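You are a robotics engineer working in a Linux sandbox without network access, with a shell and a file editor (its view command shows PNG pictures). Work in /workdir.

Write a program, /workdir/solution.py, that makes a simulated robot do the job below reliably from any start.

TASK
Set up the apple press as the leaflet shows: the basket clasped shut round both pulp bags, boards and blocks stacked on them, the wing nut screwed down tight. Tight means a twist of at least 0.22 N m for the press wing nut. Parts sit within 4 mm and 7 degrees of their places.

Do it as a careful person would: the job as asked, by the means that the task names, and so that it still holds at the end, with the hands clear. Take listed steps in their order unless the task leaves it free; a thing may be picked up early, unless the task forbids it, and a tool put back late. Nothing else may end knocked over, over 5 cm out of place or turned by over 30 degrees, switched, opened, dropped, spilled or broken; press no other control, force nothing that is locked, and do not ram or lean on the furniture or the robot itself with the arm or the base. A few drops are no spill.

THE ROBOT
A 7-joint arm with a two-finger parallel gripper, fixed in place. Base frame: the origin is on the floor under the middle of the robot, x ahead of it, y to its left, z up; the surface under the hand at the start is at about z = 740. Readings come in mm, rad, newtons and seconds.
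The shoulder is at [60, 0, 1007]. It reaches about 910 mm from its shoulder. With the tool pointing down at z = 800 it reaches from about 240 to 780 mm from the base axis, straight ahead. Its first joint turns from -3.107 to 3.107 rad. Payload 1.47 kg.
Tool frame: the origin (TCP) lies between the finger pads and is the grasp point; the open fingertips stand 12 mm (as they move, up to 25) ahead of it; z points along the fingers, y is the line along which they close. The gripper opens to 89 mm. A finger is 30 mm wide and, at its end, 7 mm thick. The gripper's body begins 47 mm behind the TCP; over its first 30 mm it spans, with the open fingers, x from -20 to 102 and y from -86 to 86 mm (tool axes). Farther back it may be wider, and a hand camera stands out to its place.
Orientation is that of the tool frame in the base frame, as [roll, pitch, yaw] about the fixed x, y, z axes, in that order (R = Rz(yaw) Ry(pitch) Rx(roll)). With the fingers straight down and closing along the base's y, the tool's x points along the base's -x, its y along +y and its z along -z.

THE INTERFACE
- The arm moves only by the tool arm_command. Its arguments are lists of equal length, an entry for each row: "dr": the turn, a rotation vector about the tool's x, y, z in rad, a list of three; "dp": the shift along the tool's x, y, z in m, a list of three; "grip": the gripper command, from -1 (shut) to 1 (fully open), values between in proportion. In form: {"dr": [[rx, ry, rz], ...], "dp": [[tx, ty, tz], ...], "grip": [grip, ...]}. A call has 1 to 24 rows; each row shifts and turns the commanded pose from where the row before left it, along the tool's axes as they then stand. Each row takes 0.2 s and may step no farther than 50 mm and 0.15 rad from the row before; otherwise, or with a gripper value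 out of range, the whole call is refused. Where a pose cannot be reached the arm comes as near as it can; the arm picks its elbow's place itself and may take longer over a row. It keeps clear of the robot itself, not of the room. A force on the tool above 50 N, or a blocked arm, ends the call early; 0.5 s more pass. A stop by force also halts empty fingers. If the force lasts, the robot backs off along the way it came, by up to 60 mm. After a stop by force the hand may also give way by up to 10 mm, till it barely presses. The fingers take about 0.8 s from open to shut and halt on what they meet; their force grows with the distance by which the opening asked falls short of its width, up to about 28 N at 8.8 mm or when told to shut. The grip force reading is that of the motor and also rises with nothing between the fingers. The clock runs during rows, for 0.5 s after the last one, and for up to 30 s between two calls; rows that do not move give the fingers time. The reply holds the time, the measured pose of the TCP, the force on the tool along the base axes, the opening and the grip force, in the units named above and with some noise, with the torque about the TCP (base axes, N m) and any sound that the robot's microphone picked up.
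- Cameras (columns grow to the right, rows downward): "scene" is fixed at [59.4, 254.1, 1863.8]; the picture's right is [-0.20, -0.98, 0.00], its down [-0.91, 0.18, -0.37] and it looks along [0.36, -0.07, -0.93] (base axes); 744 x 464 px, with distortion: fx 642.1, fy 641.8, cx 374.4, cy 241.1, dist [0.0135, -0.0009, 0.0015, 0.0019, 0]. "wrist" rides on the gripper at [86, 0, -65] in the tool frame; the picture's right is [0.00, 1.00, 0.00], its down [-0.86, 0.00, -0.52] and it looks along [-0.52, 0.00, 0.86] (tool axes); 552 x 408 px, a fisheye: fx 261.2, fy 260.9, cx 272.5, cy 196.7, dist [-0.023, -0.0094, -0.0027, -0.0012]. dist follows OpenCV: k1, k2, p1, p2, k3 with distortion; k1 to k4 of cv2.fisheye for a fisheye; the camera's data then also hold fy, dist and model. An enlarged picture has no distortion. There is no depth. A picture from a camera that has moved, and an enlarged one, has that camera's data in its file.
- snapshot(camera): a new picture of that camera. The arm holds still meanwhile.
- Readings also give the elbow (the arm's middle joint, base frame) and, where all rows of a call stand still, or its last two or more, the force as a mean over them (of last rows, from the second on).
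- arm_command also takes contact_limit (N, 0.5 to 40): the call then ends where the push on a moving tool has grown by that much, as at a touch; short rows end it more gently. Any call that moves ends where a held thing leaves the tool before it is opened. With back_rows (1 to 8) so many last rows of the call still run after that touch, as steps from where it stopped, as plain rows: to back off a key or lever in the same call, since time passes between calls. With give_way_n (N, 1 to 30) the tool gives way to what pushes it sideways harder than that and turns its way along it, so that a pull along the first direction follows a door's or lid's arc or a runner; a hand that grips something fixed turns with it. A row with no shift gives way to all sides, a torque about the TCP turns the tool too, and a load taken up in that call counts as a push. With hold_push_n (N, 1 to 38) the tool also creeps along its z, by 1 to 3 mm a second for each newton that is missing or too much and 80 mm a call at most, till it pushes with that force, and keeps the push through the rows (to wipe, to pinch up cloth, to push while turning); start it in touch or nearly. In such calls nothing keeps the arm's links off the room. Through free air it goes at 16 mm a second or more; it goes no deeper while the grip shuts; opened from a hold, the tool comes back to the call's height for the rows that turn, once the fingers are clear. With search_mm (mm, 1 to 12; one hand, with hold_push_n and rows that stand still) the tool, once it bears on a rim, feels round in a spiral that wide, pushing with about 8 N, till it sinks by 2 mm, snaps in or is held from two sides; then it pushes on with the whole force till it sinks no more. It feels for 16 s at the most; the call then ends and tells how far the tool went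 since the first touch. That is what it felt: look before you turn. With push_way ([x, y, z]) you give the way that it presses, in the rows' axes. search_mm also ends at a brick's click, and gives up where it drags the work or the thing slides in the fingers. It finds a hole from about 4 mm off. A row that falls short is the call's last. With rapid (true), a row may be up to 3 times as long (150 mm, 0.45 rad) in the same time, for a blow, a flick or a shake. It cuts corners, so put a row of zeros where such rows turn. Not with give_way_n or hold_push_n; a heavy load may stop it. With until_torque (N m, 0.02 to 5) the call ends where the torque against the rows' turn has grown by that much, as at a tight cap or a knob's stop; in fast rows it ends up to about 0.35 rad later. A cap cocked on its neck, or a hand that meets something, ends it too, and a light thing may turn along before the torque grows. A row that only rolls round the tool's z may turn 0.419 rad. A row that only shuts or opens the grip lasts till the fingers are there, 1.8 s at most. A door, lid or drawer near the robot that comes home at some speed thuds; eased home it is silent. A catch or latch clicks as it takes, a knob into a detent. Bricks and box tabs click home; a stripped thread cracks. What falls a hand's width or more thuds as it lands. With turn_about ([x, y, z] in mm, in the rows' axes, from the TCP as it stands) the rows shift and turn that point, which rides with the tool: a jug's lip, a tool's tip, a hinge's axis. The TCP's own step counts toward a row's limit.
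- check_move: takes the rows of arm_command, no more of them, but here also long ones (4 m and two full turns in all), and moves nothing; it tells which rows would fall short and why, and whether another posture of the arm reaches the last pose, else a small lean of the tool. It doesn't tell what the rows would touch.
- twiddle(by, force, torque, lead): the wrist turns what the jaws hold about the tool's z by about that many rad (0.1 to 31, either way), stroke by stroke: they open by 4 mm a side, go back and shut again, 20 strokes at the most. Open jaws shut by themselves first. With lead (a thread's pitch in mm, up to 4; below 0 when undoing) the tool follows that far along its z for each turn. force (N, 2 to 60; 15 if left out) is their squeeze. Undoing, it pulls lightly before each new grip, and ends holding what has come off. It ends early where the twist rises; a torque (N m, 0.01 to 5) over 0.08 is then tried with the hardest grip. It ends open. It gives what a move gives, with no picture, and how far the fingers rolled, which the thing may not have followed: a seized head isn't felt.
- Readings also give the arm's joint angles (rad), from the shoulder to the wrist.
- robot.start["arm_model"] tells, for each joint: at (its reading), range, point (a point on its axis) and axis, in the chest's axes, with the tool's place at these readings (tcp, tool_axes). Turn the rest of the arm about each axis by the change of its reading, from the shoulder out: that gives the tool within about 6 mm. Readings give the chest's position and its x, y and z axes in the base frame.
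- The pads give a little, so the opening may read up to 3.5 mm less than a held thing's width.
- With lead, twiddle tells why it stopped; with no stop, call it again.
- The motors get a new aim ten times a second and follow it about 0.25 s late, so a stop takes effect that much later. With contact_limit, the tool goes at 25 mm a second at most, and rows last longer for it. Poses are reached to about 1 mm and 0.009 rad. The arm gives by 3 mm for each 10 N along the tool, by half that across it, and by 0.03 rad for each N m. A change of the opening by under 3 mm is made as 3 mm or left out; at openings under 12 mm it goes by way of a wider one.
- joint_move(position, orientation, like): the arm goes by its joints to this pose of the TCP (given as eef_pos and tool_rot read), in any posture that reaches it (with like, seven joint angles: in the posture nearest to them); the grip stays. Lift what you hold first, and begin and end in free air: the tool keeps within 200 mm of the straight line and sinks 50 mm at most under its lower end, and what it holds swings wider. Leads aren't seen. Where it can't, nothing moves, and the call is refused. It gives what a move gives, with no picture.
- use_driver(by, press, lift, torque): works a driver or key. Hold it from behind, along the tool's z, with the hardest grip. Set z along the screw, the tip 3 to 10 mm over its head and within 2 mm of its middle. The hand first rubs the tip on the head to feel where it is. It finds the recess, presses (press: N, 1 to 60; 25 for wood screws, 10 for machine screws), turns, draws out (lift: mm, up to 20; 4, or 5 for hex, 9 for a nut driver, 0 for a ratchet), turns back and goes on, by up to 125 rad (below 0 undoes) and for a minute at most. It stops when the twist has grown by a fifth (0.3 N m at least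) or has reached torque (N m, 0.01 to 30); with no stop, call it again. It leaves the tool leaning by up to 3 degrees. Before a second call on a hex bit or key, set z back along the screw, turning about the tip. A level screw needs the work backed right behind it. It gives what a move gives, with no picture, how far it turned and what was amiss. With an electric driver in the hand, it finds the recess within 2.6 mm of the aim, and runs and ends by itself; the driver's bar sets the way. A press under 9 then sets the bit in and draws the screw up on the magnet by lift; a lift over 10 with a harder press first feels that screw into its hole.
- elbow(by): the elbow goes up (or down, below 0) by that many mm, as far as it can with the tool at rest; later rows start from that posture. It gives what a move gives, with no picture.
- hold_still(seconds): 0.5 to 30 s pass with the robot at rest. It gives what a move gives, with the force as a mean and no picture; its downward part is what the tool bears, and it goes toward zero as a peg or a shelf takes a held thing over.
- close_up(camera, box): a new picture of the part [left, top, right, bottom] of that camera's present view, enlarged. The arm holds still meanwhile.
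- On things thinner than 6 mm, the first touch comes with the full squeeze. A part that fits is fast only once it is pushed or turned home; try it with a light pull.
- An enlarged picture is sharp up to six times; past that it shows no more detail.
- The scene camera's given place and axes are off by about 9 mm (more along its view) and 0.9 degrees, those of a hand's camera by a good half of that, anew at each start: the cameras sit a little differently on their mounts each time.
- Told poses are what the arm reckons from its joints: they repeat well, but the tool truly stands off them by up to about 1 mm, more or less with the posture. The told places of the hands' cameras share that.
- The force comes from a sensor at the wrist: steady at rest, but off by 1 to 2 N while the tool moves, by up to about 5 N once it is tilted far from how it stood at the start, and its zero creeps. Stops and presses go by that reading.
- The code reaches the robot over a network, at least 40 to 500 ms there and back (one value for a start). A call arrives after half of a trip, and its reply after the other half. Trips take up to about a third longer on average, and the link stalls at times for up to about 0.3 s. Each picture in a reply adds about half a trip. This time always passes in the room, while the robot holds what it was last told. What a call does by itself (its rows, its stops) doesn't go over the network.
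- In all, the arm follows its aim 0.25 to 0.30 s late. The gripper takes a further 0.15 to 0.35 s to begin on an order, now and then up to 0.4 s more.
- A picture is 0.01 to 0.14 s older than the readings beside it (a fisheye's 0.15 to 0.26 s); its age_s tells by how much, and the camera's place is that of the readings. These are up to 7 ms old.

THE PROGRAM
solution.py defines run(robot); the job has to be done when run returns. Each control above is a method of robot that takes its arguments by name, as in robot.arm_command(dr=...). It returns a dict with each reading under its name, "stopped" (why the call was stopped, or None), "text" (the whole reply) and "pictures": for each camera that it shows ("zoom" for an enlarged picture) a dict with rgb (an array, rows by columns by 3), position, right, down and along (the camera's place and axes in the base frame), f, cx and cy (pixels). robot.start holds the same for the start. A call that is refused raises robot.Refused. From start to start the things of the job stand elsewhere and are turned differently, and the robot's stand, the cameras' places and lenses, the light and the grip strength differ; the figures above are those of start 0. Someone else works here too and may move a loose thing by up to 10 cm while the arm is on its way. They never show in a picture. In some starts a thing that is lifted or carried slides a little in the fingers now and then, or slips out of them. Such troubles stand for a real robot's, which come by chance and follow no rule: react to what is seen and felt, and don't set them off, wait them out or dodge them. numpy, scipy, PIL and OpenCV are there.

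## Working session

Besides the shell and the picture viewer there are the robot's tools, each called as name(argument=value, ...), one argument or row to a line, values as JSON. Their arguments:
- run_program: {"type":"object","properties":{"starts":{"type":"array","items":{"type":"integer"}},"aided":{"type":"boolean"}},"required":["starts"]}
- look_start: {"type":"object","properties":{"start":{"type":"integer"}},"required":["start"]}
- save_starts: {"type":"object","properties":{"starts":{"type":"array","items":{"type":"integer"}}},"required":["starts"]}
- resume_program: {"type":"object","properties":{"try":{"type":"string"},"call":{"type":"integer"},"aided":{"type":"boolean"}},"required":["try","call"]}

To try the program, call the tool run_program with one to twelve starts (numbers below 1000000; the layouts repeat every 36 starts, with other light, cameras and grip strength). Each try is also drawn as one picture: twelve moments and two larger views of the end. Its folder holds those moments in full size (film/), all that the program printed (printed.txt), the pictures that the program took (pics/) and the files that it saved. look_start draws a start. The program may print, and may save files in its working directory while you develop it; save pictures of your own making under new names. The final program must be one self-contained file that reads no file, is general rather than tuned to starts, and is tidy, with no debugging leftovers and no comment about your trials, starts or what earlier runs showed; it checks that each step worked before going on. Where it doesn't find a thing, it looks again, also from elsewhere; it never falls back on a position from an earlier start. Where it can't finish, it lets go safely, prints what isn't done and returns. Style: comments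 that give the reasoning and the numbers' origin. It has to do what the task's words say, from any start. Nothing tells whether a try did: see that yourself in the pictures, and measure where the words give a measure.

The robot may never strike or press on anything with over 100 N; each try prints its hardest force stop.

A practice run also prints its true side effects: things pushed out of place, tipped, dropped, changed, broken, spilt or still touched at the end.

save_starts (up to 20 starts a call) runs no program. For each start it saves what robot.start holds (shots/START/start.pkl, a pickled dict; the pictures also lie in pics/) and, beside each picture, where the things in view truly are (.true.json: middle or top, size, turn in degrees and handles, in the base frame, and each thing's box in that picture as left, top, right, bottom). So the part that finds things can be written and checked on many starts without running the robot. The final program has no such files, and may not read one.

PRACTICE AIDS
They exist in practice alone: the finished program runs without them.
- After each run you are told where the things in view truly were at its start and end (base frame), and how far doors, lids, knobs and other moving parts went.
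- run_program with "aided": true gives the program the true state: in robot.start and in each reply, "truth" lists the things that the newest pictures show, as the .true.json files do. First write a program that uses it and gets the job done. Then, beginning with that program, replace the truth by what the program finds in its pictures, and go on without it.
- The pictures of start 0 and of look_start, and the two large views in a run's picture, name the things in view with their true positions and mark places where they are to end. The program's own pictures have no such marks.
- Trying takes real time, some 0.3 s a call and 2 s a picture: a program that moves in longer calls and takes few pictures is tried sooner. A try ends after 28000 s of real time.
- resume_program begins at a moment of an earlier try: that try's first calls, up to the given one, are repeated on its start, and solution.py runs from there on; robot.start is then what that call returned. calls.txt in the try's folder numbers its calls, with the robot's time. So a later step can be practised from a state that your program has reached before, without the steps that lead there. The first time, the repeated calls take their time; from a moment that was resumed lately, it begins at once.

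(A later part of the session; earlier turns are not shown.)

```bash
cd /workdir && sed -n 420,625p src/i_job.py; grep -n "TOPS" -r src | head; cat dev/sheet.py; cat dev/wrapper.py
```

```text
    def draw_in(self):
        """Pulls the pan nearer by its rim while it is empty, if it stands too far out for the arm to fill it."""
        pan, obstacles = self.pan, self.planner(self.pan).obstacles
        for aside in rad([0, 25, -25, 50, -50]):
            inward = (self.reach.shoulder - pan.T[:3, 3]) * (1, 1, 0)
            excess, way = norm(inward) - FARTHEST, apply(flat(0, 0, 0, aside), inward / norm(inward))
            if len(self.press) > 1 or excess < 8:
                return
            # With the 12 N that it takes, the arm stays 4 mm behind. Held at its front, the pan goes straight.
            halfway, goal = (shifted(pan.T, share * (excess / np.cos(aside) + 4) * way) for share in (0.5, 1))
            front = [g for g in grasps("pan") if pan.T[:3, :3] @ g.T[:3, 3] @ way > 75]
            free = all(clearance(pan.bulk[0], T, obstacles) > 0 for T in (halfway, goal))
            if free and self.ease(pan, front, goal, 30):
                self.move_press(goal)
                self.search(pan.middle, pan_moved=True)

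    def square_up(self, part):
        """Measures a basket half or a clasp again, and eases it back into its seat if need be."""
        for _ in range(3):
            shift, goal = self.inspect(part, part.seat)[0], self.pan.T @ part.seat
            # A half has 2.2 mm of play along the seam, and each millimetre of it turns the clasps by 4 degrees.
            if part.kind == "clasp":
                goal, amiss = shifted(goal, shift * (0.5, 0.5, 1)), abs(yaw_of(inv(goal) @ part.T)) > rad(3.5)
            else:
                amiss = norm(shift) > 3.5
            if not (amiss and self.ease(part, grasps(part.kind), goal, 10)):
                break

    def review(self, kind):
        """Checks the parts that putting in one of this kind may have disturbed."""
        for part in self.press:
            if part.kind in DISTURBED.get(kind, ()):
                self.square_up(part)
        return True

    def waiting_places(self, thing, plan):
        """Where a part may be brought first: beside its seat, as far as the hand has room and the arm reaches."""
        g, hover = plan.grasp, shifted(plan.goal, HOVER[thing.kind] * UP)
        outward = (apply(plan.goal, thing.shape.middle) - self.pan.T[:3, 3]) * (1, 1, 0)
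        # A part for the spindle waits where the camera sees the spindle's top past it.
        outward = (hover @ g.T)[:3, 0] * (-1.4, -1.4, 0) if thing.kind in ("plate", "nut") else outward / norm(outward)
        for aside in (40, 25, 10, 0):
            T = shifted(hover, aside * outward + 8 * UP)
            if self.reach.comfortable(T @ g.T) and fits(g.width, T @ g.T, self.solids(thing)):
                yield T
        yield hover

    def put_in(self, thing, plan, aim):
        """Lowers a part to aim, in the pan's frame, and lets go; one not in hand is first lifted off its seat."""
        g = plan.grasp
        try:
            if not self.hold:
                too_high = (thing.middle - apply(plan.goal, thing.shape.middle))[2]
                take = shifted(thing.T @ g.T, max(0, plan.drop - too_high) * UP)
                self.arm.jaws(g.opening)
                self.travel(shifted(take, LIFT * UP), 0)
                self.grip(thing, g, take)
            # A board is lowered till the fingers touch the rim, so that it is deep enough not to catch on it.
            self.insert(aim, 0 if thing.kind == "board" else plan.drop)
        except (Lost, Blocked):
            # A part that has slipped out over its seat may well have landed in it.
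            if self.hold:
                raise
            self.arm.jaws(g.width + LET_GO)
            self.arm.move(LIFT * UP, step=8)
            return
        if thing.kind == "nut":
            self.tighten()
        elif thing.kind == "bag":
            # A bag swings toward the off-centre grip as it leaves it, so it starts from the other side.
            self.arm.move(-2.5 * np.sign(g.T[0, 3]) * plan.goal[:3, 0], step=1, contact_limit=3)
        self.let_go()

    def seat(self, thing, plan):
        """Brings a part to its seat, checks it there, and takes it again if it does not sit well."""
        kind = thing.kind
        seat = aim = inv(self.pan.T) @ plan.goal
        self.take(thing, plan.grasp)
        self.carry(self.waiting_places(thing, plan))
        for _ in range(3):
            self.put_in(thing, plan, aim)
            if kind == "nut":
                seat = flat(0, 0, NUT_SEAT, yaw_of(inv(self.pan.T) @ thing.T))
            shift, turn = self.centre(thing, seat)
            # Only blocks lie free, and so are held to half the 4 mm allowed; the others are guided by their seats.
            good = norm(shift[:2]) < (2 if kind == "block" else 3.3) and abs(shift[2]) < 3 and turn < 4.5
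            # A bag that is down in the basket is out of the fingers' reach.
            if good or kind == "nut" or plan.drop - shift[2] > 6:
                break
            if kind == "block" and norm(shift) < 5:
                aim = shifted(aim, -0.5 * (inv(self.pan.T)[:3, :3] @ shift) * (1, 1, 0))
        if abs(shift[2]) > 5:
            raise Unfinished(f"a {kind} is not down in its place")
        thing.seat = seat
        if norm(shift) > 4 or turn > 7:
            self.faults.append(f"a {kind} sits {norm(shift):.1f} mm and {turn:.0f} degrees off its place")

    def screw(self, angle, step, rest=0, **options):
        """Turns the tool clockwise round the spindle; returns why it was stopped, or None."""
        axis, count = inv(self.arm.aim) @ pose(self.pan.T[:3, 3]), int(abs(angle) / step) + 1
        return self.arm.rows([axis @ flat(0, 0, 0, -angle / count) @ inv(axis)] * count + [np.eye(4)] * rest, **options)

    def wind(self, zero):
        """Turns the nut on by a degree at a time, as far as the wrist goes; returns whether it got tight.

        The pads slip round the hub from about 0.3 N m, and then drive the nut by its wings.
        """
        twists = [0]
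        while self.arm.joints[6] < 2.85 and len(twists) < 300:
            self.screw(0.018, 0.02, rest=2)
            twists.append(self.arm.torque[2] - zero)
            LOG("slow", self.arm.joints[6].round(2).item(), twists[-1].round(2).item(), round(self.arm.T[2, 3], 1))  # build: drop
            if min(twists[-2:]) > TIGHT:
                print(f"The nut is tight, at {min(twists[-2:]):.2f} N m.")
                return True
        return False

    def tighten(self):
        """Runs the nut down by half turns and tightens it."""
        arm, nut, g = self.arm, self.hold.thing, self.hold.grasp
        level, zero = nut.T[2, 3], arm.torque[2]
        # From the spindle's top it is 15 mm at the most, or 17 half turns.
        for _ in range(24):
            angle = 2.0 - arm.joints[6]
            level = max(self.pan.T[2, 3] + NUT_SEAT, level - PITCH * angle / (2 * np.pi))
            # A light push lets the thread catch. Running free, the twist stays under 0.06 N m.
            if self.screw(angle, 0.135, hold_push_n=4, until_torque=0.1):
                arm.aim = arm.T
                if self.wind(zero):
                    nut.T = arm.T @ inv(g.T)
                    return
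            LOG("stroke", arm.joints[6].round(2).item(), (arm.torque[2] - zero).round(2).item(), round(arm.T[2, 3], 1), round(level, 1))  # build: drop
            # The open fingers rise over the wings, go back by half a turn and grip the hub again.
            self.hold = None
            again = pose((*self.pan.T[:2, 3], level + g.T[2, 3]), pointing(heading(arm.T)[0] + np.pi))
            arm.aim = arm.T
            arm.jaws(g.opening)
            arm.rows([pose((0, 0, -12))] * 2 + [pose(turn=(0, 0, -np.pi / 8))] * 8)
            arm.go(shifted(again, 24 * UP), again, step=10)
            zero = arm.torque[2]
            if abs(arm.jaws(0) - g.width) > 6:
                raise Unfinished("the nut could not be gripped again")
        raise Unfinished("the nut did not get tight")

    # ------------------------------------------------------------ the steps

    def plan(self, thing, seat):
        """A Plan for a part to a seat in the pan's frame, or None."""
        goal, choice = self.pan.T @ seat, self.varied(grasps(thing.kind))
        if thing.kind == "board":
            # A board fits its basket half with only 1.5 mm to spare, so it goes by where that half stands.
            half = min((part for part in self.press if part.kind == "basket"),
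                       key=lambda part: norm(part.middle - apply(goal, thing.shape.middle)))
            goal = flat(*apply(half.T, (0, 0.2, 0))[:2], goal[2, 3], yaw_of(half.T))
        elif thing.kind == "nut":
            choice = [g for g in choice if g.T[2, 2] < -0.999]
        goals = [goal @ flat(0, 0, 0, rad(yaw)) for yaw in range(0, 360, ALIKE.get(thing.kind, 360))]
        plan = self.plan_carry(thing, choice, goals, HOVER[thing.kind], MOST_DROP.get(thing.kind, 0))
        if plan and thing.kind == "nut":
            # With the wrist wound back, the first stroke takes the nut well onto its thread.
            wrist = self.reach.joints(plan.goal @ plan.grasp.T)[6]
            plan = plan._replace(goal=plan.goal @ flat(0, 0, 0, wrist + 2.2))
        return plan

    def fill(self, kind, seats):
        """Works toward filling one of the seats with the nearest part of the kind; returns whether all are filled."""
        HOOK("step", self)  # build: drop
        self.unwind()
        self.draw_in()
        if self.mishaps:
            self.review(kind)
        things = sorted((thing for thing in self.loose if thing.kind == kind),
                        key=lambda thing: norm(thing.middle - self.pan.middle))
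        if not things:
            views = self.sweep(np.linspace(86, -34, 8))
            # If nothing matches well, the next best gets a look from near by.
            for kinds, doubtful in ((COUNTS, False), (("holder", kind) if kind == "clasp" else (kind,), True)):
                self.gather(views, kinds, doubtful)
                if kind in (thing.kind for thing in self.loose):
                    return False
            raise Unfinished(f"a {kind} was not found")
        for thing in things:
            plans = [(plan, k) for k, seat in enumerate(seats) if (plan := self.plan(thing, seat))]
            if plans:
                break
        else:
            if not any(self.pull_clear(thing) or self.fetch(thing) for thing in things):
                raise Unfinished(f"no way to take a {kind} was found")
            return False
        plan, k = min(plans, key=lambda entry: entry[0].cost)
        # Near the end of the arm's reach, only weak and slanting grasps also suit the seat. From a slant
        # of 22 degrees, which costs 3, the camera sees only the top of a bag and cannot tell how it leans.
        awkward = plan.cost > (2.9 if kind == "bag" else 4.3) - self.mishaps
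        if awkward and norm((thing.middle - self.reach.shoulder)[:2]) > 680 and self.fetch(thing):
            return False
        LOG("==", kind, f"cost {plan.cost:.1f} drop {plan.drop:.0f}", np.degrees(heading(thing.T @ plan.grasp.T)), np.degrees(heading(plan.goal @ plan.grasp.T)), plan.grasp.T[:3, 3])  # build: drop
        self.seat(thing, plan)
        del seats[k]
        self.forget(thing)
        self.press.append(thing)
        self.mishaps = 0
        return not seats

    def persist(self, task, *details):
        """Repeats a task till it tells that it is done, and recovers from what goes wrong meanwhile."""
        place = None
src/h_scout.py:226:        return thing.kind in TOPS and not thing.holder and crowded(thing, others, 3)
src/g_plan.py:13:TOPS = dict(plate=level(arc(32, n=16)[1:], 5), nut=level([(0, 0)], 24), clasp=level([(2.5, 0), (-2.5, 0)], 37),
src/i_job.py:58:        if self.piled(thing) or thing.kind in TOPS and room_to_lift(thing.shape, thing.T, [self.pan.bulk], 1) < 1:
src/i_job.py:225:        if thing.kind not in TOPS or thing.holder:
src/i_job.py:230:                  for g in self.varied(presses(thing, TOPS[thing.kind]))]
src/i_job.py:400:                by, spots = (40 * downhill - shift) * (1, 1, 0), TOPS["board"]
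import sys,glob
from PIL import Image, ImageDraw
run=sys.argv[1]; ns=sys.argv[2:]; W=int(__import__("os").environ.get("W",320)); cols=1280//W
im=Image.new('RGB',(W*cols,W*((len(ns)+cols-1)//cols)))
for i,n in enumerate(ns):
    f=glob.glob(f'/workdir/runs/{run}/pics/{int(n):03d}_*.png')[0]; p=Image.open(f).convert('RGB'); p.thumbnail((W,W)); ImageDraw.Draw(p).text((3,3),n,fill='yellow'); im.paste(p,(W*(i%cols),W*(i//cols)))
im.save('/workdir/tmp/a.png')
import sys,traceback,os; sys.path[:0]=['/workdir/src','/workdir/dev']
import i_job, probe
def run(robot):
    try:
        r=open('/workdir/dev/resume.txt').read().split()
        if r:
            job=probe.restore(probe.Spy(robot),r[0],int(r[1])); i_job.Job.survey=lambda s:None; i_job.Job.__init__=lambda s,robot:s.__dict__.update(job.__dict__)
        i_job.run(probe.Spy(robot))
    except Exception as e: i_job.LOG(traceback.format_exc()); print('FAILED',repr(e))grep: src/__pycache__/g_plan.cpython-313.pyc: binary file matches
grep: src/__pycache__/h_scout.cpython-313.pyc: binary file matches
grep: src/__pycache__/i_job.cpython-313.pyc: binary file matches
```

```bash
cd /workdir && ls runs/061_start185/pics/*.png | xargs -n1 basename | tail -90 | tr '\n' ' '; echo; sed -n 380,575p runs/061_start185/calls.txt | awk '{printf "%s:%s:%s ", $1,$2,substr($4,1,5)}'; grep -n "def grasps" -A95 src/*.py | cut -d- -f3- | head -170
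```

```text
269_zoom.png 271_zoom.png 283_zoom.png 285_zoom.png 286_zoom.png 288_zoom.png 289_zoom.png 291_zoom.png 292_zoom.png 295_zoom.png 296_zoom.png 298_zoom.png 302_wrist.png 304_zoom.png 308_zoom.png 311_zoom.png 313_zoom.png 315_zoom.png 320_zoom.png 323_zoom.png 327_wrist.png 329_zoom.png 333_zoom.png 337_zoom.png 340_zoom.png 342_zoom.png 347_zoom.png 349_zoom.png 350_zoom.png 352_zoom.png 353_zoom.png 355_zoom.png 359_wrist.png 361_zoom.png 365_zoom.png 368_zoom.png 370_zoom.png 372_zoom.png 377_zoom.png 379_zoom.png 384_wrist.png 386_zoom.png 390_zoom.png 394_zoom.png 396_zoom.png 398_zoom.png 404_zoom.png 406_zoom.png 412_zoom.png 414_zoom.png 419_zoom.png 421_zoom.png 428_wrist.png 430_zoom.png 434_zoom.png 437_zoom.png 439_zoom.png 441_zoom.png 446_zoom.png 448_zoom.png 453_wrist.png 455_zoom.png 459_zoom.png 462_zoom.png 464_zoom.png 466_zoom.png 471_zoom.png 473_zoom.png 478_wrist.png 480_zoom.png 484_zoom.png 487_zoom.png 489_zoom.png 491_zoom.png 497_zoom.png 499_zoom.png 502_wrist.png 504_zoom.png 510_wrist.png 512_wrist.png 514_wrist.png 518_wrist.png 520_zoom.png 524_zoom.png 527_zoom.png 530_zoom.png 532_zoom.png 625_zoom.png 628_zoom.png 631_wrist.png 
380:1024.6:arm_c 381:1027.2:arm_c 382:1029.1:arm_c 383:1029.3:close 384:1032.0:arm_c 385:1038.0:arm_c 386:1038.1:close 387:1043.1:arm_c 388:1043.3:close 389:1047.7:arm_c 390:1047.9:close 391:1050.5:arm_c 392:1053.3:arm_c 393:1055.1:arm_c 394:1056.8:arm_c 395:1057.0:close 396:1060.0:arm_c 397:1060.2:close 398:1067.3:arm_c 399:1074.6:arm_c 400:1076.9:arm_c 401:1077.1:snaps 402:1080.7:arm_c 403:1080.8:close 404:1082.5:arm_c 405:1085.0:arm_c 406:1086.8:arm_c 407:1087.0:close 408:1089.8:arm_c 409:1096.1:arm_c 410:1096.3:close 411:1099.9:arm_c 412:1100.1:close 413:1104.3:arm_c 414:1104.5:close 415:1107.2:arm_c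 416:1110.1:arm_c 417:1112.2:arm_c 418:1113.9:arm_c 419:1114.1:close 420:1116.8:arm_c 421:1116.9:close 422:1123.0:arm_c 423:1129.6:arm_c 424:1130.7:arm_c 425:1130.9:snaps 426:1135.3:arm_c 427:1135.5:close 428:1137.4:arm_c 429:1139.9:arm_c 430:1141.6:arm_c 431:1141.8:close 432:1145.0:arm_c 433:1147.9:arm_c 434:1148.0:close 435:1153.0:arm_c 436:1153.2:close 437:1157.4:arm_c 438:1157.6:close 439:1159.7:arm_c 440:1165.2:arm_c 441:1167.9:arm_c 442:1169.4:arm_c 443:1171.2:arm_c 444:1171.3:close 445:1174.3:arm_c 446:1174.5:close 447:1178.3:arm_c 448:1184.2:arm_c 449:1184.3:snaps 450:1188.8:arm_c 451:1189.0:close 452:1191.6:arm_c 453:1193.3:arm_c 454:1197.3:arm_c 455:1199.4:arm_c 456:1199.6:snaps 457:1204.8:arm_c 458:1205.0:snaps 459:1209.8:arm_c 460:1210.1:snaps 461:1219.7:arm_c 462:1226.8:arm_c 463:1228.2:arm_c 464:1228.3:snaps 465:1233.3:arm_c 466:1233.5:close 467:1235.3:arm_c 468:1237.9:arm_c 469:1239.6:arm_c 470:1239.8:close 471:1243.2:arm_c 472:1249.0:arm_c 473:1249.2:close 474:1254.5:arm_c 475:1254.8:close 476:1258.8:arm_c 477:1259.0:close 478:1261.0:arm_c 479:1264.3:arm_c 480:1269.8:arm_c 481:1272.1:arm_c 482:1274.2:arm_c 483:1277.0:arm_c 484:1278.7:arm_c 485:1280.6:arm_c 486:1286.2:arm_c 487:1287.9:arm_c 488:1290.6:arm_c 489:1292.4:arm_c 490:1294.1:arm_c 491:1299.7:arm_c 492:1301.6:arm_c 493:1304.3:arm_c 494:1306.1:arm_c 495:1308.0:arm_c 496:1313.5:arm_c 497:1315.3:arm_c 498:1318.1:arm_c 499:1319.8:arm_c 500:1321.8:arm_c 501:1327.3:arm_c 502:1329.0:arm_c 503:1331.8:arm_c 504:1333.5:arm_c 505:1335.5:arm_c 506:1341.0:arm_c 507:1342.7:arm_c 508:1345.5:arm_c 509:1347.2:arm_c 510:1349.1:arm_c 511:1354.7:arm_c 512:1356.4:arm_c 513:1359.1:arm_c 514:1360.8:arm_c 515:1362.8:arm_c 516:1368.3:arm_c 517:1370.4:arm_c 518:1373.2:arm_c 519:1374.9:arm_c 520:1376.6:arm_c 521:1382.2:arm_c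 522:1384.5:arm_c 523:1387.2:arm_c 524:1389.0:arm_c 525:1390.9:arm_c 526:1396.4:arm_c 527:1399.0:arm_c 528:1401.7:arm_c 529:1403.5:arm_c 530:1406.0:arm_c 531:1411.5:arm_c 532:1413.2:arm_c 533:1415.9:arm_c 534:1417.7:arm_c 535:1419.6:arm_c 536:1425.1:arm_c 537:1426.5:arm_c 538:1427.8:arm_c 539:1429.1:arm_c 540:1430.4:arm_c 541:1431.8:arm_c 542:1433.1:arm_c 543:1434.4:arm_c 544:1435.8:arm_c 545:1437.1:arm_c 546:1438.4:arm_c 547:1439.8:arm_c 548:1441.1:arm_c 549:1442.4:arm_c 550:1443.8:arm_c 551:1445.1:arm_c 552:1446.5:arm_c 553:1447.8:arm_c 554:1449.1:arm_c 555:1450.4:arm_c 556:1451.8:arm_c 557:1453.1:arm_c 558:1454.5:arm_c 559:1455.8:arm_c 560:1457.1:arm_c 561:1458.5:arm_c 562:1459.8:arm_c 563:1461.2:arm_c 564:1462.5:arm_c 565:1463.9:arm_c 566:1465.6:arm_c 567:1467.3:arm_c 568:1467.5:close 569:1470.6:arm_c 570:1470.8:close 571:1478.6:arm_c 572:1480.0:arm_c 573:1480.1:snaps src/g_plan.py:37:def grasps(kind):
    """The ways to hold a part. They tilt only within the fingers' plane, and cost more the less pad bears."""
    top, found = HEIGHT[kind], []
    tilts = rad([0, 8, -8, 15, -15, 22, -22, 30, -30, 38, -38, 45, -45, 52, -52, 60, -60])
    for side, tilt in itertools.product((1, -1), tilts):
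        yaw, lowest, toward = (1 - side) * np.pi / 2, 15 * abs(np.sin(tilt)), side * np.sign(tilt)
        if kind == "pan" and not tilt:
            # By its 3 mm rim, clear of the spout, which may be on either side.
            for off in rad(22.5 * np.r_[1:8, 9:16]):
                found.append(grasp(0, apply(flat(0, 0, 0, off), (0, 89.5, top - 10)), yaw + off, 0, 3, 6))
        elif kind == "basket":
            # The inner pad bears with its two ends, which have to lie evenly about a gap between staves.
            touch = side * pad_below(0, top - 20, tilt, top)
            for off in rad([0, 20.4, -20.4, 40.8, -40.8]):
                tip = apply(flat(0, 0, 0, off), (-(touch.min() + touch.max()) / 2, 58, top - 20))
                found.append(grasp(2 * off ** 2, tip, yaw + off, tilt, 10, 8))
        elif kind in ("bag", "board"):
            # The inner finger has to pass beside the spindle, so the grip is off the middle.
            r, depths, enough = (52, (14, 19), 380) if kind == "bag" else (53.2, (6, 8, 10), 210)
            for x, depth in itertools.product((-34, -29, -25, -21, 0, 21, 25, 29, 34), depths):
                touch = pad_below(x, top - depth, side * tilt, top)
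                near = np.abs(touch).min()
                width = np.sqrt(r ** 2 - near ** 2) - 8
                weak = (near / 14) ** 2 + 6 * max(0, 1 - (np.abs(touch) < 48).sum() / enough)
                found.append(grasp(weak, (x, 8 + width / 2, top - depth), yaw, tilt, width, 7))
        elif kind == "block":
            for x, height in itertools.product((-30, -26, 0, 26, 30), (8, 11, 13)):
                found.append(grasp((x / 40) ** 2 + height / 12, (x, 0, max(height, lowest + 2)), yaw, tilt, 24, 7))
        elif kind == "clasp":
            # Best by its edges, so that the camera sees both prongs. A corner grasp also takes it where it lies.
            if abs(tilt) < rad(25):
                found += [grasp((1 - depth / 10) * 3, (0, 0, top - depth), yaw, tilt, 20, 7) for depth in (10, 9, 7)]
                found.append(grasp(2.5, (0, 0, top - 9 + lowest), yaw + np.pi / 2, tilt, 5, 7))
            else:
                found.append(corner_grasp(3, (-2.5 * toward, 0, 38), yaw, tilt, 20, 7))
        elif kind == "plate" and abs(tilt) < rad(35) and side > 0:
            found += [grasp(4 * tilt ** 2, (0, 0, 6.5 + lowest), rad(a), tilt, 27.6, 7) for a in range(0, 360, 30)]
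        elif kind == "nut" and abs(tilt) < rad(35):
            found.append(grasp(4 * tilt ** 2, (0, 0, max(7, lowest + 2)), yaw, tilt, 31, 7))
    return found


@functools.cache
def fetching_grasps(kind):
    """More ways to hold a part, good enough to fetch it from the end of the arm's reach or to roll it upright."""
    found = list(grasps(kind))
    middling = [g for g in found
                if kind in ("bag", "board", "block") and abs(apply(g.T, fingertip(g.width) * UP)[0]) < 1]
    for g, yaw, roll in itertools.product(middling, rad([0, 15, -15, 30, -30]), rad([0, 8, -8])):
        skew = nudged(np.eye(4), apply(g.T, fingertip(g.width) * UP), np.zeros(3), (roll, 0, yaw))
        opening = min(g.opening + 60 * abs(yaw) + 30 * abs(roll), FULL_GAP)
        if (yaw or roll) and clearance(hand(round(opening)), skew @ g.T, [(SHAPE[kind], np.eye(4))], 4) > 3.5:
            found.append(Grasp(g.cost + 6 * yaw ** 2 + 60 * roll ** 2, g.T, g.width, opening, skew))
    if kind == "clasp":
        # From straight above where it lies, with the fingertips just off the table.
        for yaw, tilt in itertools.product((0, np.pi), (np.pi / 2, -np.pi / 2)):
            found.append(grasp(4, (0, 0, 38) + 1.5 * pointing(yaw, tilt)[:, 2], yaw, tilt, 20, 7))
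    if kind == "block":
        # By its ends and aslant, so that a quarter turn in the fingers' plane rolls it over.
        slants = rad([35, 45, 55, 125, 135, 145])
        for yaw, tilt in itertools.product(rad([90, -90]), np.r_[slants, -slants]):
            found.append(grasp(4, SHAPE[kind].middle - 3 * pointing(yaw, tilt)[:, 2], yaw, tilt, 84, 7))
        # By its broad faces, where it lies on its side.
        for g, roll in itertools.product(grasps(kind), (np.pi / 2, -np.pi / 2)):
            found.append(Grasp(g.cost + 4, nudged(g.T, SHAPE[kind].middle, np.zeros(3), (roll, 0, 0)), 20, 34))
    return found


def presses(thing, spots):
    """Ways to set the shut fingertips' lower corner, rounded by 4 mm, on the highest of some spots of a part."""
    spots = apply(thing.T, spots)
    found = [grasp(0, spot + 4 * UP + pointing(yaw, tilt) @ (11 * np.sign(tilt), 0, 4), yaw, tilt, 0, 0)
             for spot in spots[spots[:, 2] > spots[:, 2].max() - 1]
             for yaw in rad(np.arange(0, 360, 30)) for tilt in rad([24, -24, 32, -32, 40, -40, 48])]
    return [g._replace(T=inv(thing.T) @ g.T) for g in found]


def room_to_lift(shape, T, obstacles, limit):
    """The least gap between a part and the obstacles as it rises from T past the pan's bowl, up to limit."""
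    return min(clearance(shape, shifted(T, up * UP), obstacles, limit) for up in (0, 15, 30, 45))


def fits(gap, T, obstacles):
    """Whether the hand at T keeps 2 mm clear, which is about what arm and camera err by together."""
    return clearance(hand(round(gap)), T, obstacles, 2) >= 2


def drop_for(g, goal, fixed, most):
    """How far above its goal a part has to be let go for the opening hand to fit, or None."""
    def clear(drop):
        return all(fits(gap, shifted(goal @ g.T, drop * UP), fixed) for gap in (g.width, g.width + LET_GO))

    if clear(0):
        return 0.0
    if not clear(most):
        return None
```

```bash
cd /workdir && W=256 python dev/sheet.py 061_start185 377 379 394 398 404 406 412 414 419 421 441 446 448 466 471 473 491 497 499 532 625 628 && cp tmp/a.png tmp/b.png && W=320 python dev/sheet.py 061_start178 166 168 170 177 179 182 158 156; sed -n 10,16p src/g_plan.py; sed -n 1,60p dev/probe.py
```

```text
LET_GO = 6.0  # mm by which the jaws open to let go
LIFT = 30.0  # mm straight up after a grasp: a clasp stands 20 deep in its holder
# Spots by which a fingertip can drag the flat parts. Those of blocks and clasps lie on more than one face.
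TOPS = dict(plate=level(arc(32, n=16)[1:], 5), nut=level([(0, 0)], 24), clasp=level([(2.5, 0), (-2.5, 0)], 37),
            board=level([(-36, 19), (0, 19), (0, 42), (36, 19)], 14),
            block=np.array([(x, y, z) for x in (-32, 0, 32) for y, z in ((0, 20), (12, 10), (-12, 10), (0, 0))]))

"""practice-only logging against the truth"""
from tr import *
import pickle
NAME={v[0]:k for k,v in KIND.items()}; NAME['holder']='clasp holder'
class Spy:
    def __init__(s,robot): s.r=robot; s.start=robot.start; s.Refused=robot.Refused; STATE['truth']=robot.start.get('truth')
    def __getattr__(s,name):
        def call(**k):
            STATE['calls']=STATE.get('calls',0)+(name!='check_move'); r=getattr(s.r,name)(**k)
            if r.get('truth'): STATE['truth']=r['truth']
            return r
        return call
def compare(job,thing,view):
    pickle.dump(dict(n=view.number,nudge=job.eyes.nudge,things=[(t.kind,t.T) for t in job.others(thing)+[thing]],press=len(job.press)),open('fits.pks','ab'))
    tr=STATE['truth'] or []; out=[]
    for t in (thing,job.pan):
        c=[u for u in tr if u['name']==NAME[t.kind]]
        if not c or t.kind=='pan' and norm(thing.middle[:2]-t.middle[:2])>130: continue
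        off=dict(pan=(0,0,107),basket=(0,31,47),bag=(0,30,44),board=(0,30.5,7)).get(t.kind,t.shape.middle); m=apply(t.T,off)
        ce=lambda u:np.array(u['centre'])+(apply(flat(0,0,0,rad(u['yaw'])),(0,9,0)) if t.kind=='pan' else 0)
        u=min(c,key=lambda u:norm(ce(u)-m)); out.append(f"{t.kind} {m-ce(u)} y{np.degrees(wrap(2*(yaw_of(t.T)-rad(u['yaw']))))/2:.1f} lean {np.degrees(lean_of(t.T)):.1f}/{u['tilt']}")
    LOG('    #%d err'%view.number,*out)

def on_step(job):
    e=job.eyes; r=job.arm.robot; job.arm.robot=e.robot=None; keep=e.fingers,e.first.tones; e.fingers=[]; e.first.tones=None
    sh=[(t,t.shape) for t in job.others()]
    for t,_ in sh: t.shape=None
    pickle.dump(job,open(f"ck{STATE['calls']}.pkl",'wb')); job.arm.robot=e.robot=r; e.fingers,e.first.tones=keep; LOG('checkpoint',STATE['calls'])
    for t,x in sh: t.shape=x
def restore(robot,run,call):
    job=pickle.load(open(f'/workdir/runs/{run}/ck{call}.pkl','rb')); job.arm.robot=job.eyes.robot=robot; STATE['calls']=call
    for t in job.others(): t.shape=SHAPE[t.kind]
    return job
def on_end(job):
    from fin import final
    import resource; LOG('peak MB',resource.getrusage(0).ru_maxrss//1024)
    tr=STATE['truth']
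    if tr and any(t['name']=='press pan' for t in tr): print('FINAL',final([(t['name'],t['centre'],t['yaw']) for t in tr]))
```

View /workdir/tmp/b.png

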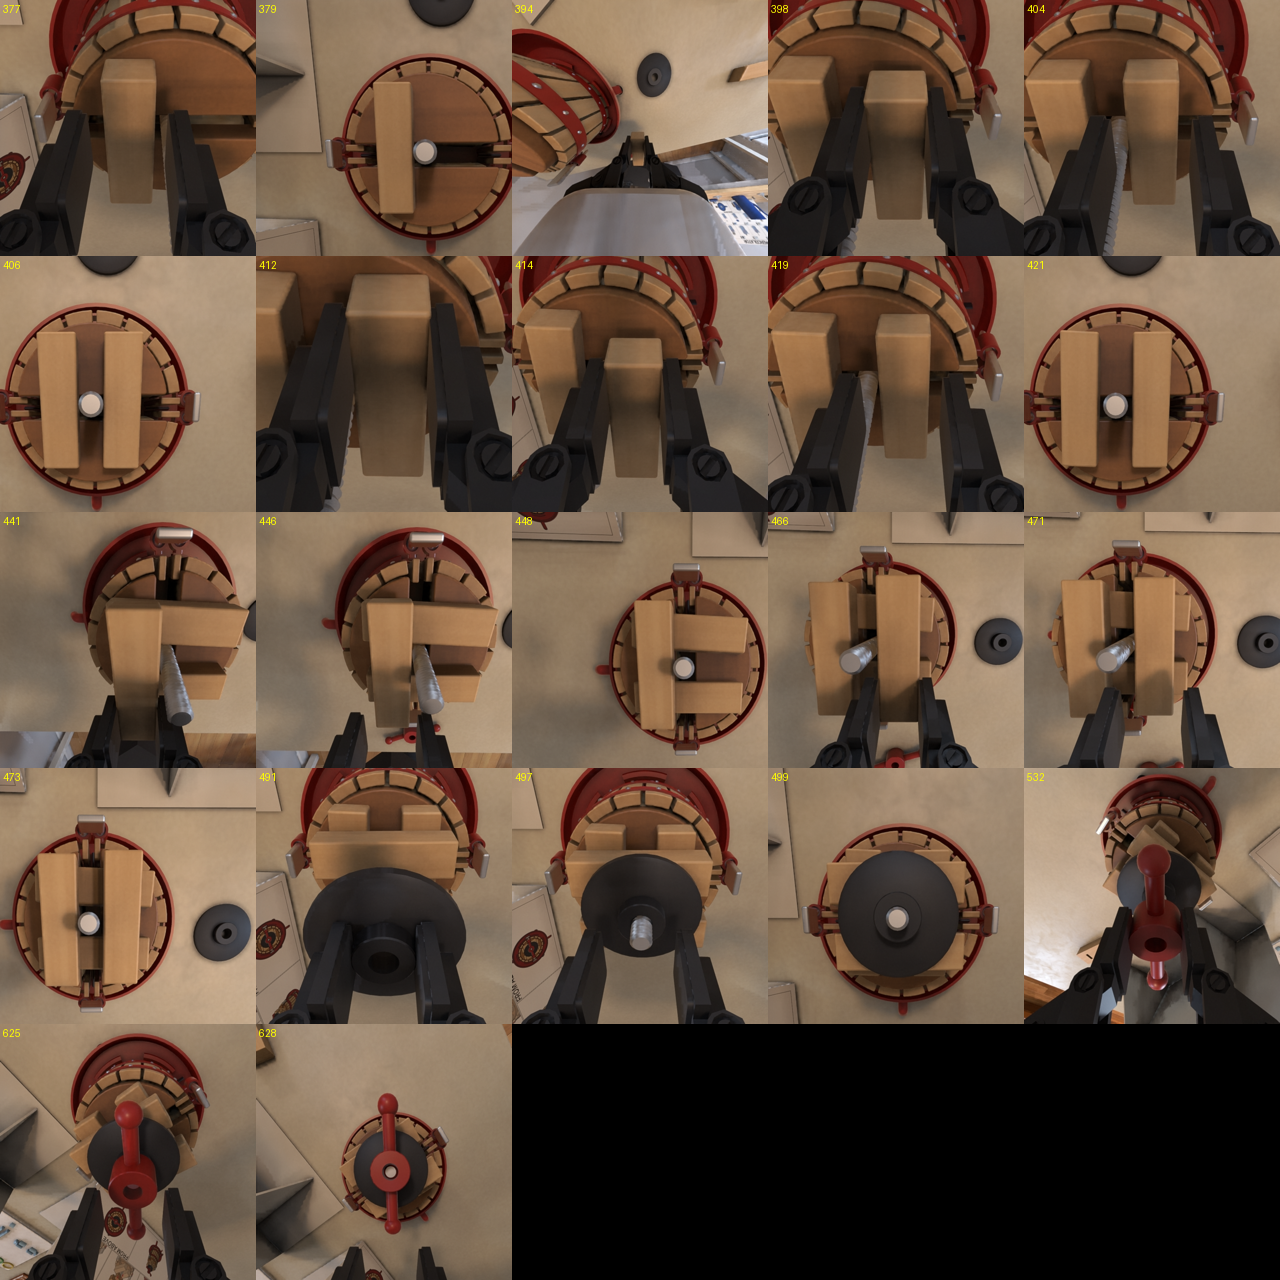

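View /workdir/tmp/a.png

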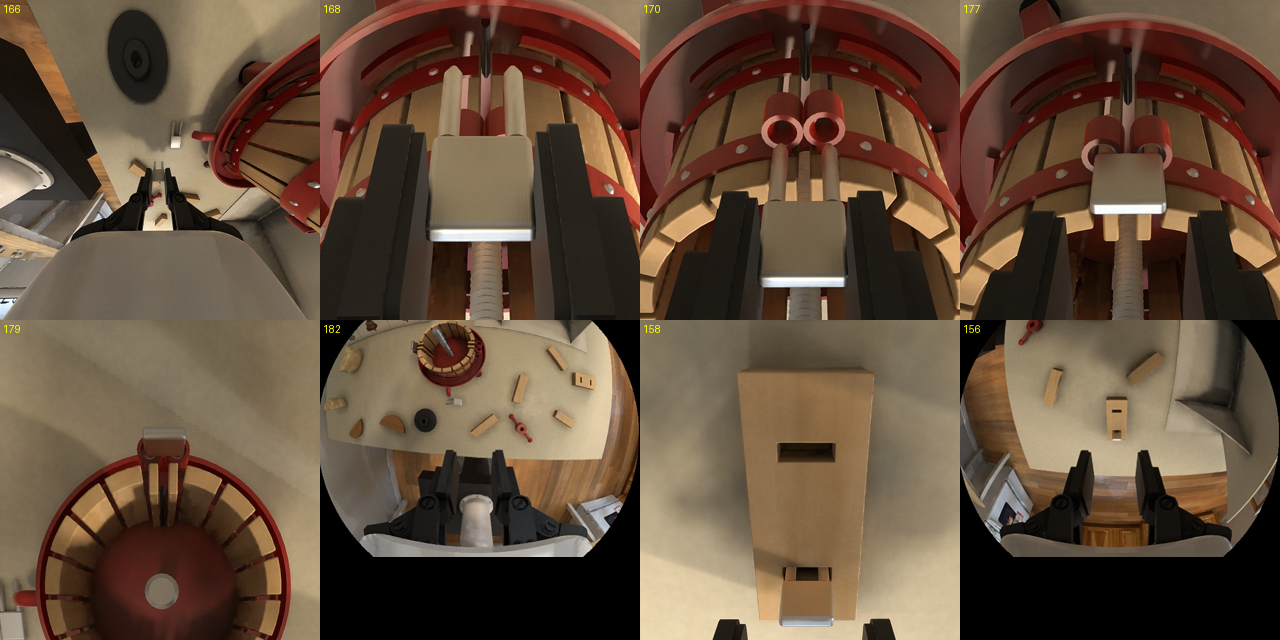

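```bash
cd /workdir && W=426 python dev/sheet.py 061_start185 430 434 437 439 441 446 ; sed -n '/^class Planner/,$p' src/g_plan.py; grep -n "def planner" -A12 src/h_scout.py; grep -n "def solids" -A8 src/h_scout.py;  grep -n "def free_spots" -A22 src/h_scout.py; ls -d runs/*/ck*.pkl | awk -F/ '{print $2}' | uniq | tail -30 | tr '\n' ' '
```

```text
class Planner:
    """Finds grasps and ways among obstacles, given as (shape, pose) pairs, that the arm can follow."""

    def __init__(self, reach, table, obstacles):
        self.reach, self.table, self.obstacles = reach, table, obstacles
        # A map of heights in 5 mm cells, with everything grown sideways by two cells.
        top = np.full((520, 520), table, np.float32)
        for shape, T in obstacles:
            points = apply(T, shape.skin)
            np.maximum.at(top, self._cells(points), points[:, 2])
        self.top = cv2.dilate(top, cv2.getStructuringElement(cv2.MORPH_ELLIPSE, (5, 5)))

    @staticmethod
    def _cells(points):
        cells = (points[..., :2] / 5 + 260).astype(int).clip(0, 519)
        return cells[..., 0], cells[..., 1]

    def covered(self, place):
        """Whether anything is on the table within 10 mm of a place, seen from above."""
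        return self.top[self._cells(place)] > self.table + 1

    def headroom(self, T, body):
        """How far the points of body, in the frame T, are above whatever lies under them."""
        points = apply(T, body)
        return (points[:, 2] - self.top[self._cells(points)]).min()

    def _rise(self, T, body, margin, height):
        """How far T has to rise for body to be margin over all obstacles and height over the table."""
        return max(margin - self.headroom(T, body), self.table + height - apply(T, body)[:, 2].min())

    def _room(self, T, body):
        """The true gap between the points of body and the obstacles, up to 8 mm."""
        return min((shape.distance(apply(inv(U) @ T, body), 8) for shape, U in self.obstacles), default=8)

    def _reaches(self, way):
        """Whether the arm can follow the poses. Where a joint has to rush, the wrist may flip into another posture."""
        if any(self.reach.slack(T) <= 8 for T in way):
            return False
        last = self.reach.joints(way[0], 0.02)
        for before, T in zip(way[:1] + way, way):
            joints = self.reach.joints(T, 0.02)
            # Away from that, no joint turns by more than 0.3 rad in a step of 25 mm.
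            if joints is None or np.abs(joints - last).max() > 0.4 * max(1, norm(T - before) / 25):
                return False
            last = joints
        return True

    def perch(self, T, gap, height):
        """A pose near T with the hand clear of all and that high over the table, drawn in till it is in reach."""
        body, bearing = hand(round(gap)).skin, self.reach.bearing(T[:3, 3])
        for inward in range(0, 300, 10):
            U = shifted(T, -inward * np.array([np.cos(bearing), np.sin(bearing), 0]))
            U = shifted(U, max(0, self._rise(U, body, 25, height)) * UP)
            if self.reach.comfortable(U):
                return U
        return None

    def _strain(self, T, gap, leeway):
        """A cost for holding the tool at T, or None if that or the pose leeway from it is out of reach."""
        if T[2, 2] > -0.47 or abs(T[2, 1]) > 0.45 or apply(T, hand(round(gap)).corners)[:, 2].min() < self.table - 1:
            return None
        joints = self.reach.joints(T)
        if joints is None or self.reach.joints(shifted(T, leeway)) is None:
            return None
        # A hand that leans back from its camera sees the work from above, which is better. It also
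        # costs to stretch the arm, to straighten the wrist and to turn it near its end.
        tilt = heading(T)[1]
        return (tilt ** 2 * (1 if tilt > 0 else 3) + max(0, 40 - self.reach.slack(T)) / 15
                + max(0, 0.3 - abs(joints[5])) * 6 + max(0, abs(joints[6]) - 2.4) * 2)

    def plan(self, thing, choice, goals, leeway, fixed, most_drop):
        """The best Plan to take a thing by a grasp of the choice and lower it to one of the goals, or None.

        It must also be able to hover leeway off the goal, among the fixed obstacles there.
        """
        best, options = None, []
        for g in choice:
            take = thing.T @ g.skew @ g.T
            strain = self._strain(take, g.width, LIFT * UP)
            if strain is not None:
                options.append((g.cost + strain, g, take))
        for cost, g, take in sorted(options, key=lambda option: option[0]):
            if best and cost >= best.cost:
                break
            room = min(clearance(hand(round(gap)), shifted(take, up * UP), self.obstacles, 12)
                       for gap, up in ((g.width, 0), (g.opening, 0), (g.opening, 20), (g.opening, 45)))
            for goal in goals if room > 2.5 else ():
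                strain = self._strain(goal @ g.T, g.width, leeway)
                if strain is None or best and cost + 12 / room + strain >= best.cost + 1:
                    continue
                drop = drop_for(g, goal, fixed, most_drop)
                hovers = (shifted(goal @ g.T, share * leeway) for share in (0.5, 1))
                if drop is not None and all(fits(g.width, T, fixed) for T in hovers):
                    total = cost + 12 / room - 1 + strain + 0.08 * drop
                    if best is None or total < best.cost:
                        best = Plan(total, g, goal, drop)
        return best

    def route(self, start, end, body, margin, height):
        """Poses about 20 mm apart from start to end, as low and short as can be, or None.

        The points of body keep margin over all obstacles and height over the table, except on leaving
        and arriving. Low ways keep a fall short if a part slips out.
        """
        for first in itertools.islice(self._exits(start, body, margin, height), 3):
            for last in itertools.islice(self._exits(end, body, margin, height), 3):
                way = self._arch(first, last, body, margin, height)
                if way:
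                    return [first, *way, last, end]
        return None

    def _exits(self, T, body, margin, height):
        """High enough poses that a free, straight line joins to T: right above it or, where a stand
        overhangs or the arm is at full stretch, more and more aslant."""
        room = self._room(T, body) - 0.5
        for aside in [(0, 0), *(spot for r in (40, 80, 130, 190, 260) for spot in arc(r, n=12)[1:])]:
            U = shifted(T, (*aside, 0))
            U = shifted(U, max(0, self._rise(U, body, margin, height)) * UP)
            line = [between(T, U, share) for share in np.linspace(1, 0, int(norm(U - T) / 8) + 1, endpoint=False)]
            if self._reaches(line[::4]) and all(self._room(V, body) >= min(room, 7 if any(aside) else 1) for V in line):
                yield U

    def _arch(self, start, end, body, margin, height):
        """The best of some ways with one bend between two poses that are high enough, or None."""
        joints = [self.reach.joints(T, 0.02) for T in (start, end)]
        # The wrist cannot turn round and round, so its angles at both ends tell which way to turn.
        change = joints[1] - joints[0]
        spin = change[0] - change[6] + wrap(heading(end)[0] - heading(start)[0] - change[0] + change[6])
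        unspun = flat(0, 0, 0, -spin) @ end
        first, last = start[:2, 3], end[:2, 3]
        bends = [(first + last) / 2]
        if norm(last - first) > 100:
            bends += [*arc(90, n=6, at=first)[1:], *arc(130, n=10, at=last)[1:], *arc(220, n=10, at=last)[1:]]
        ways = []
        for bend in bends:
            legs = norm(bend - first), norm(last - bend)
            count = int(max(sum(legs) / 20, abs(spin) / 0.12, norm(turn_of(inv(start) @ unspun)) / 0.12)) + 1
            way = []
            for share in np.linspace(0, 1, count + 1):
                T = flat(0, 0, 0, share * spin) @ between(start, unspun, share)
                T[:2, 3] = [np.interp(share * sum(legs), np.cumsum([0, *legs]), xs) for xs in zip(first, bend, last)]
                way.append(shifted(T, self._rise(T, body, margin, height) * UP))
            # Rising a step early and sinking a step late clears what lies between two poses.
            heights = np.array([T[2, 3] for T in way])
            heights = np.pad(heights, 1, "edge")[np.arange(count + 1)[:, None] + (0, 1, 2)].max(1)
            heights[[0, -1]] = np.maximum(heights[[0, -1]], (start[2, 3], end[2, 3]))
            for T, z in zip(way, heights):
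                T[2, 3] = z
            length = sum(legs) + np.abs(np.diff([start[2, 3], *heights, end[2, 3]])).sum() / 2
            ways.append((length * (heights.mean() - min(start[2, 3], end[2, 3]) + 120), way))
        return next((way for _, way in sorted(ways, key=lambda entry: entry[0]) if self._reaches(way)), None)
52:    def planner(self, but=None):
53-        return Planner(self.reach, self.table, [other.bulk for other in self.others(but)])
54-
55-    def solids(self, but=None):
56-        """All things as (shape, pose) pairs, with the pan as the hollow thing that it is."""
57-        return [(other.shape, other.T) if other is self.pan else other.bulk for other in self.others(but)]
58-
59-    def travel(self, T, height=ALOFT):
60-        """Brings the empty hand to T, at least that high over the table on the way."""
61-        way = self.planner().route(self.arm.aim, T, hand(round(self.arm.gap)).skin, 25, height)
62-        if way is None or self.arm.go(*way, step=45, turn=0.14, rest=2):
63-            raise Blocked("the hand found no free way")
64-
55:    def solids(self, but=None):
56-        """All things as (shape, pose) pairs, with the pan as the hollow thing that it is."""
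57-        return [(other.shape, other.T) if other is self.pan else other.bulk for other in self.others(but)]
58-
59-    def travel(self, T, height=ALOFT):
60-        """Brings the empty hand to T, at least that high over the table on the way."""
61-        way = self.planner().route(self.arm.aim, T, hand(round(self.arm.gap)).skin, 25, height)
62-        if way is None or self.arm.go(*way, step=45, turn=0.14, rest=2):
63-            raise Blocked("the hand found no free way")
252:    def free_spots(self, thing):
253-        """Places on the table in easy reach, the roomy ones near a thing first."""
254-        spots = np.mgrid[-200:700:25, -650:651:25].reshape(2, -1).T.astype(float)
255-        spots = spots[(self.inland(spots) > 70) & (np.abs(norm(spots - self.reach.shoulder[:2], axis=1) - 480) < 140)]
256-        taken = np.concatenate([apply(other.T, other.bulk[0].skin)[:, :2] for other in self.others(thing)])
257-        room = KDTree(taken).query(spots)[0] - norm((thing.shape.corners - thing.shape.middle)[:, :2], axis=1).max()
258-        # A wall can look like more table, so it is safest to stay where the parts lay at first.
259-        field = cv2.convexHull(self.field)
260-        beyond = np.array([max(0, -cv2.pointPolygonTest(field, spot, True)) for spot in spots.tolist()])
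261-        order = np.argsort(norm(spots - thing.middle[:2], axis=1) - 6 * np.minimum(room, 60) + 10 * beyond)
262-        return spots[order[room[order] > 15]]
263-
264-    def fit_press(self, views, screens, kinds):
265-        """Fits the pan and the parts in it as one body; returns the pan's pose and the Fit.
266-
267-        Its height and turn were measured from four sides and only a little is left to them, while the
268-        arm's own error shifts it by a millimetre or so from one posture to the next.
269-        """
270-        start = shifted(self.home, (self.pan.T - self.home)[:3, 3] * (1, 1, 0))
271-
272-        def moved(x):
273-            return shifted(start, x[:3]) @ flat(0, 0, 0, x[3])
274-
042_start59 043_start44 044_start44 045_start37 045_start38 045_start42 045_start43 045_start46 045_start47 045_start48 045_start49 045_start54 045_start75 046_start38 048_start93 049_start108 049_start112 049_start113 049_start115 049_start116 049_start117 049_start121 049_start122 049_start124 049_start125 050_start116 051_start116 055_start1 055_start109 060_start112 
```

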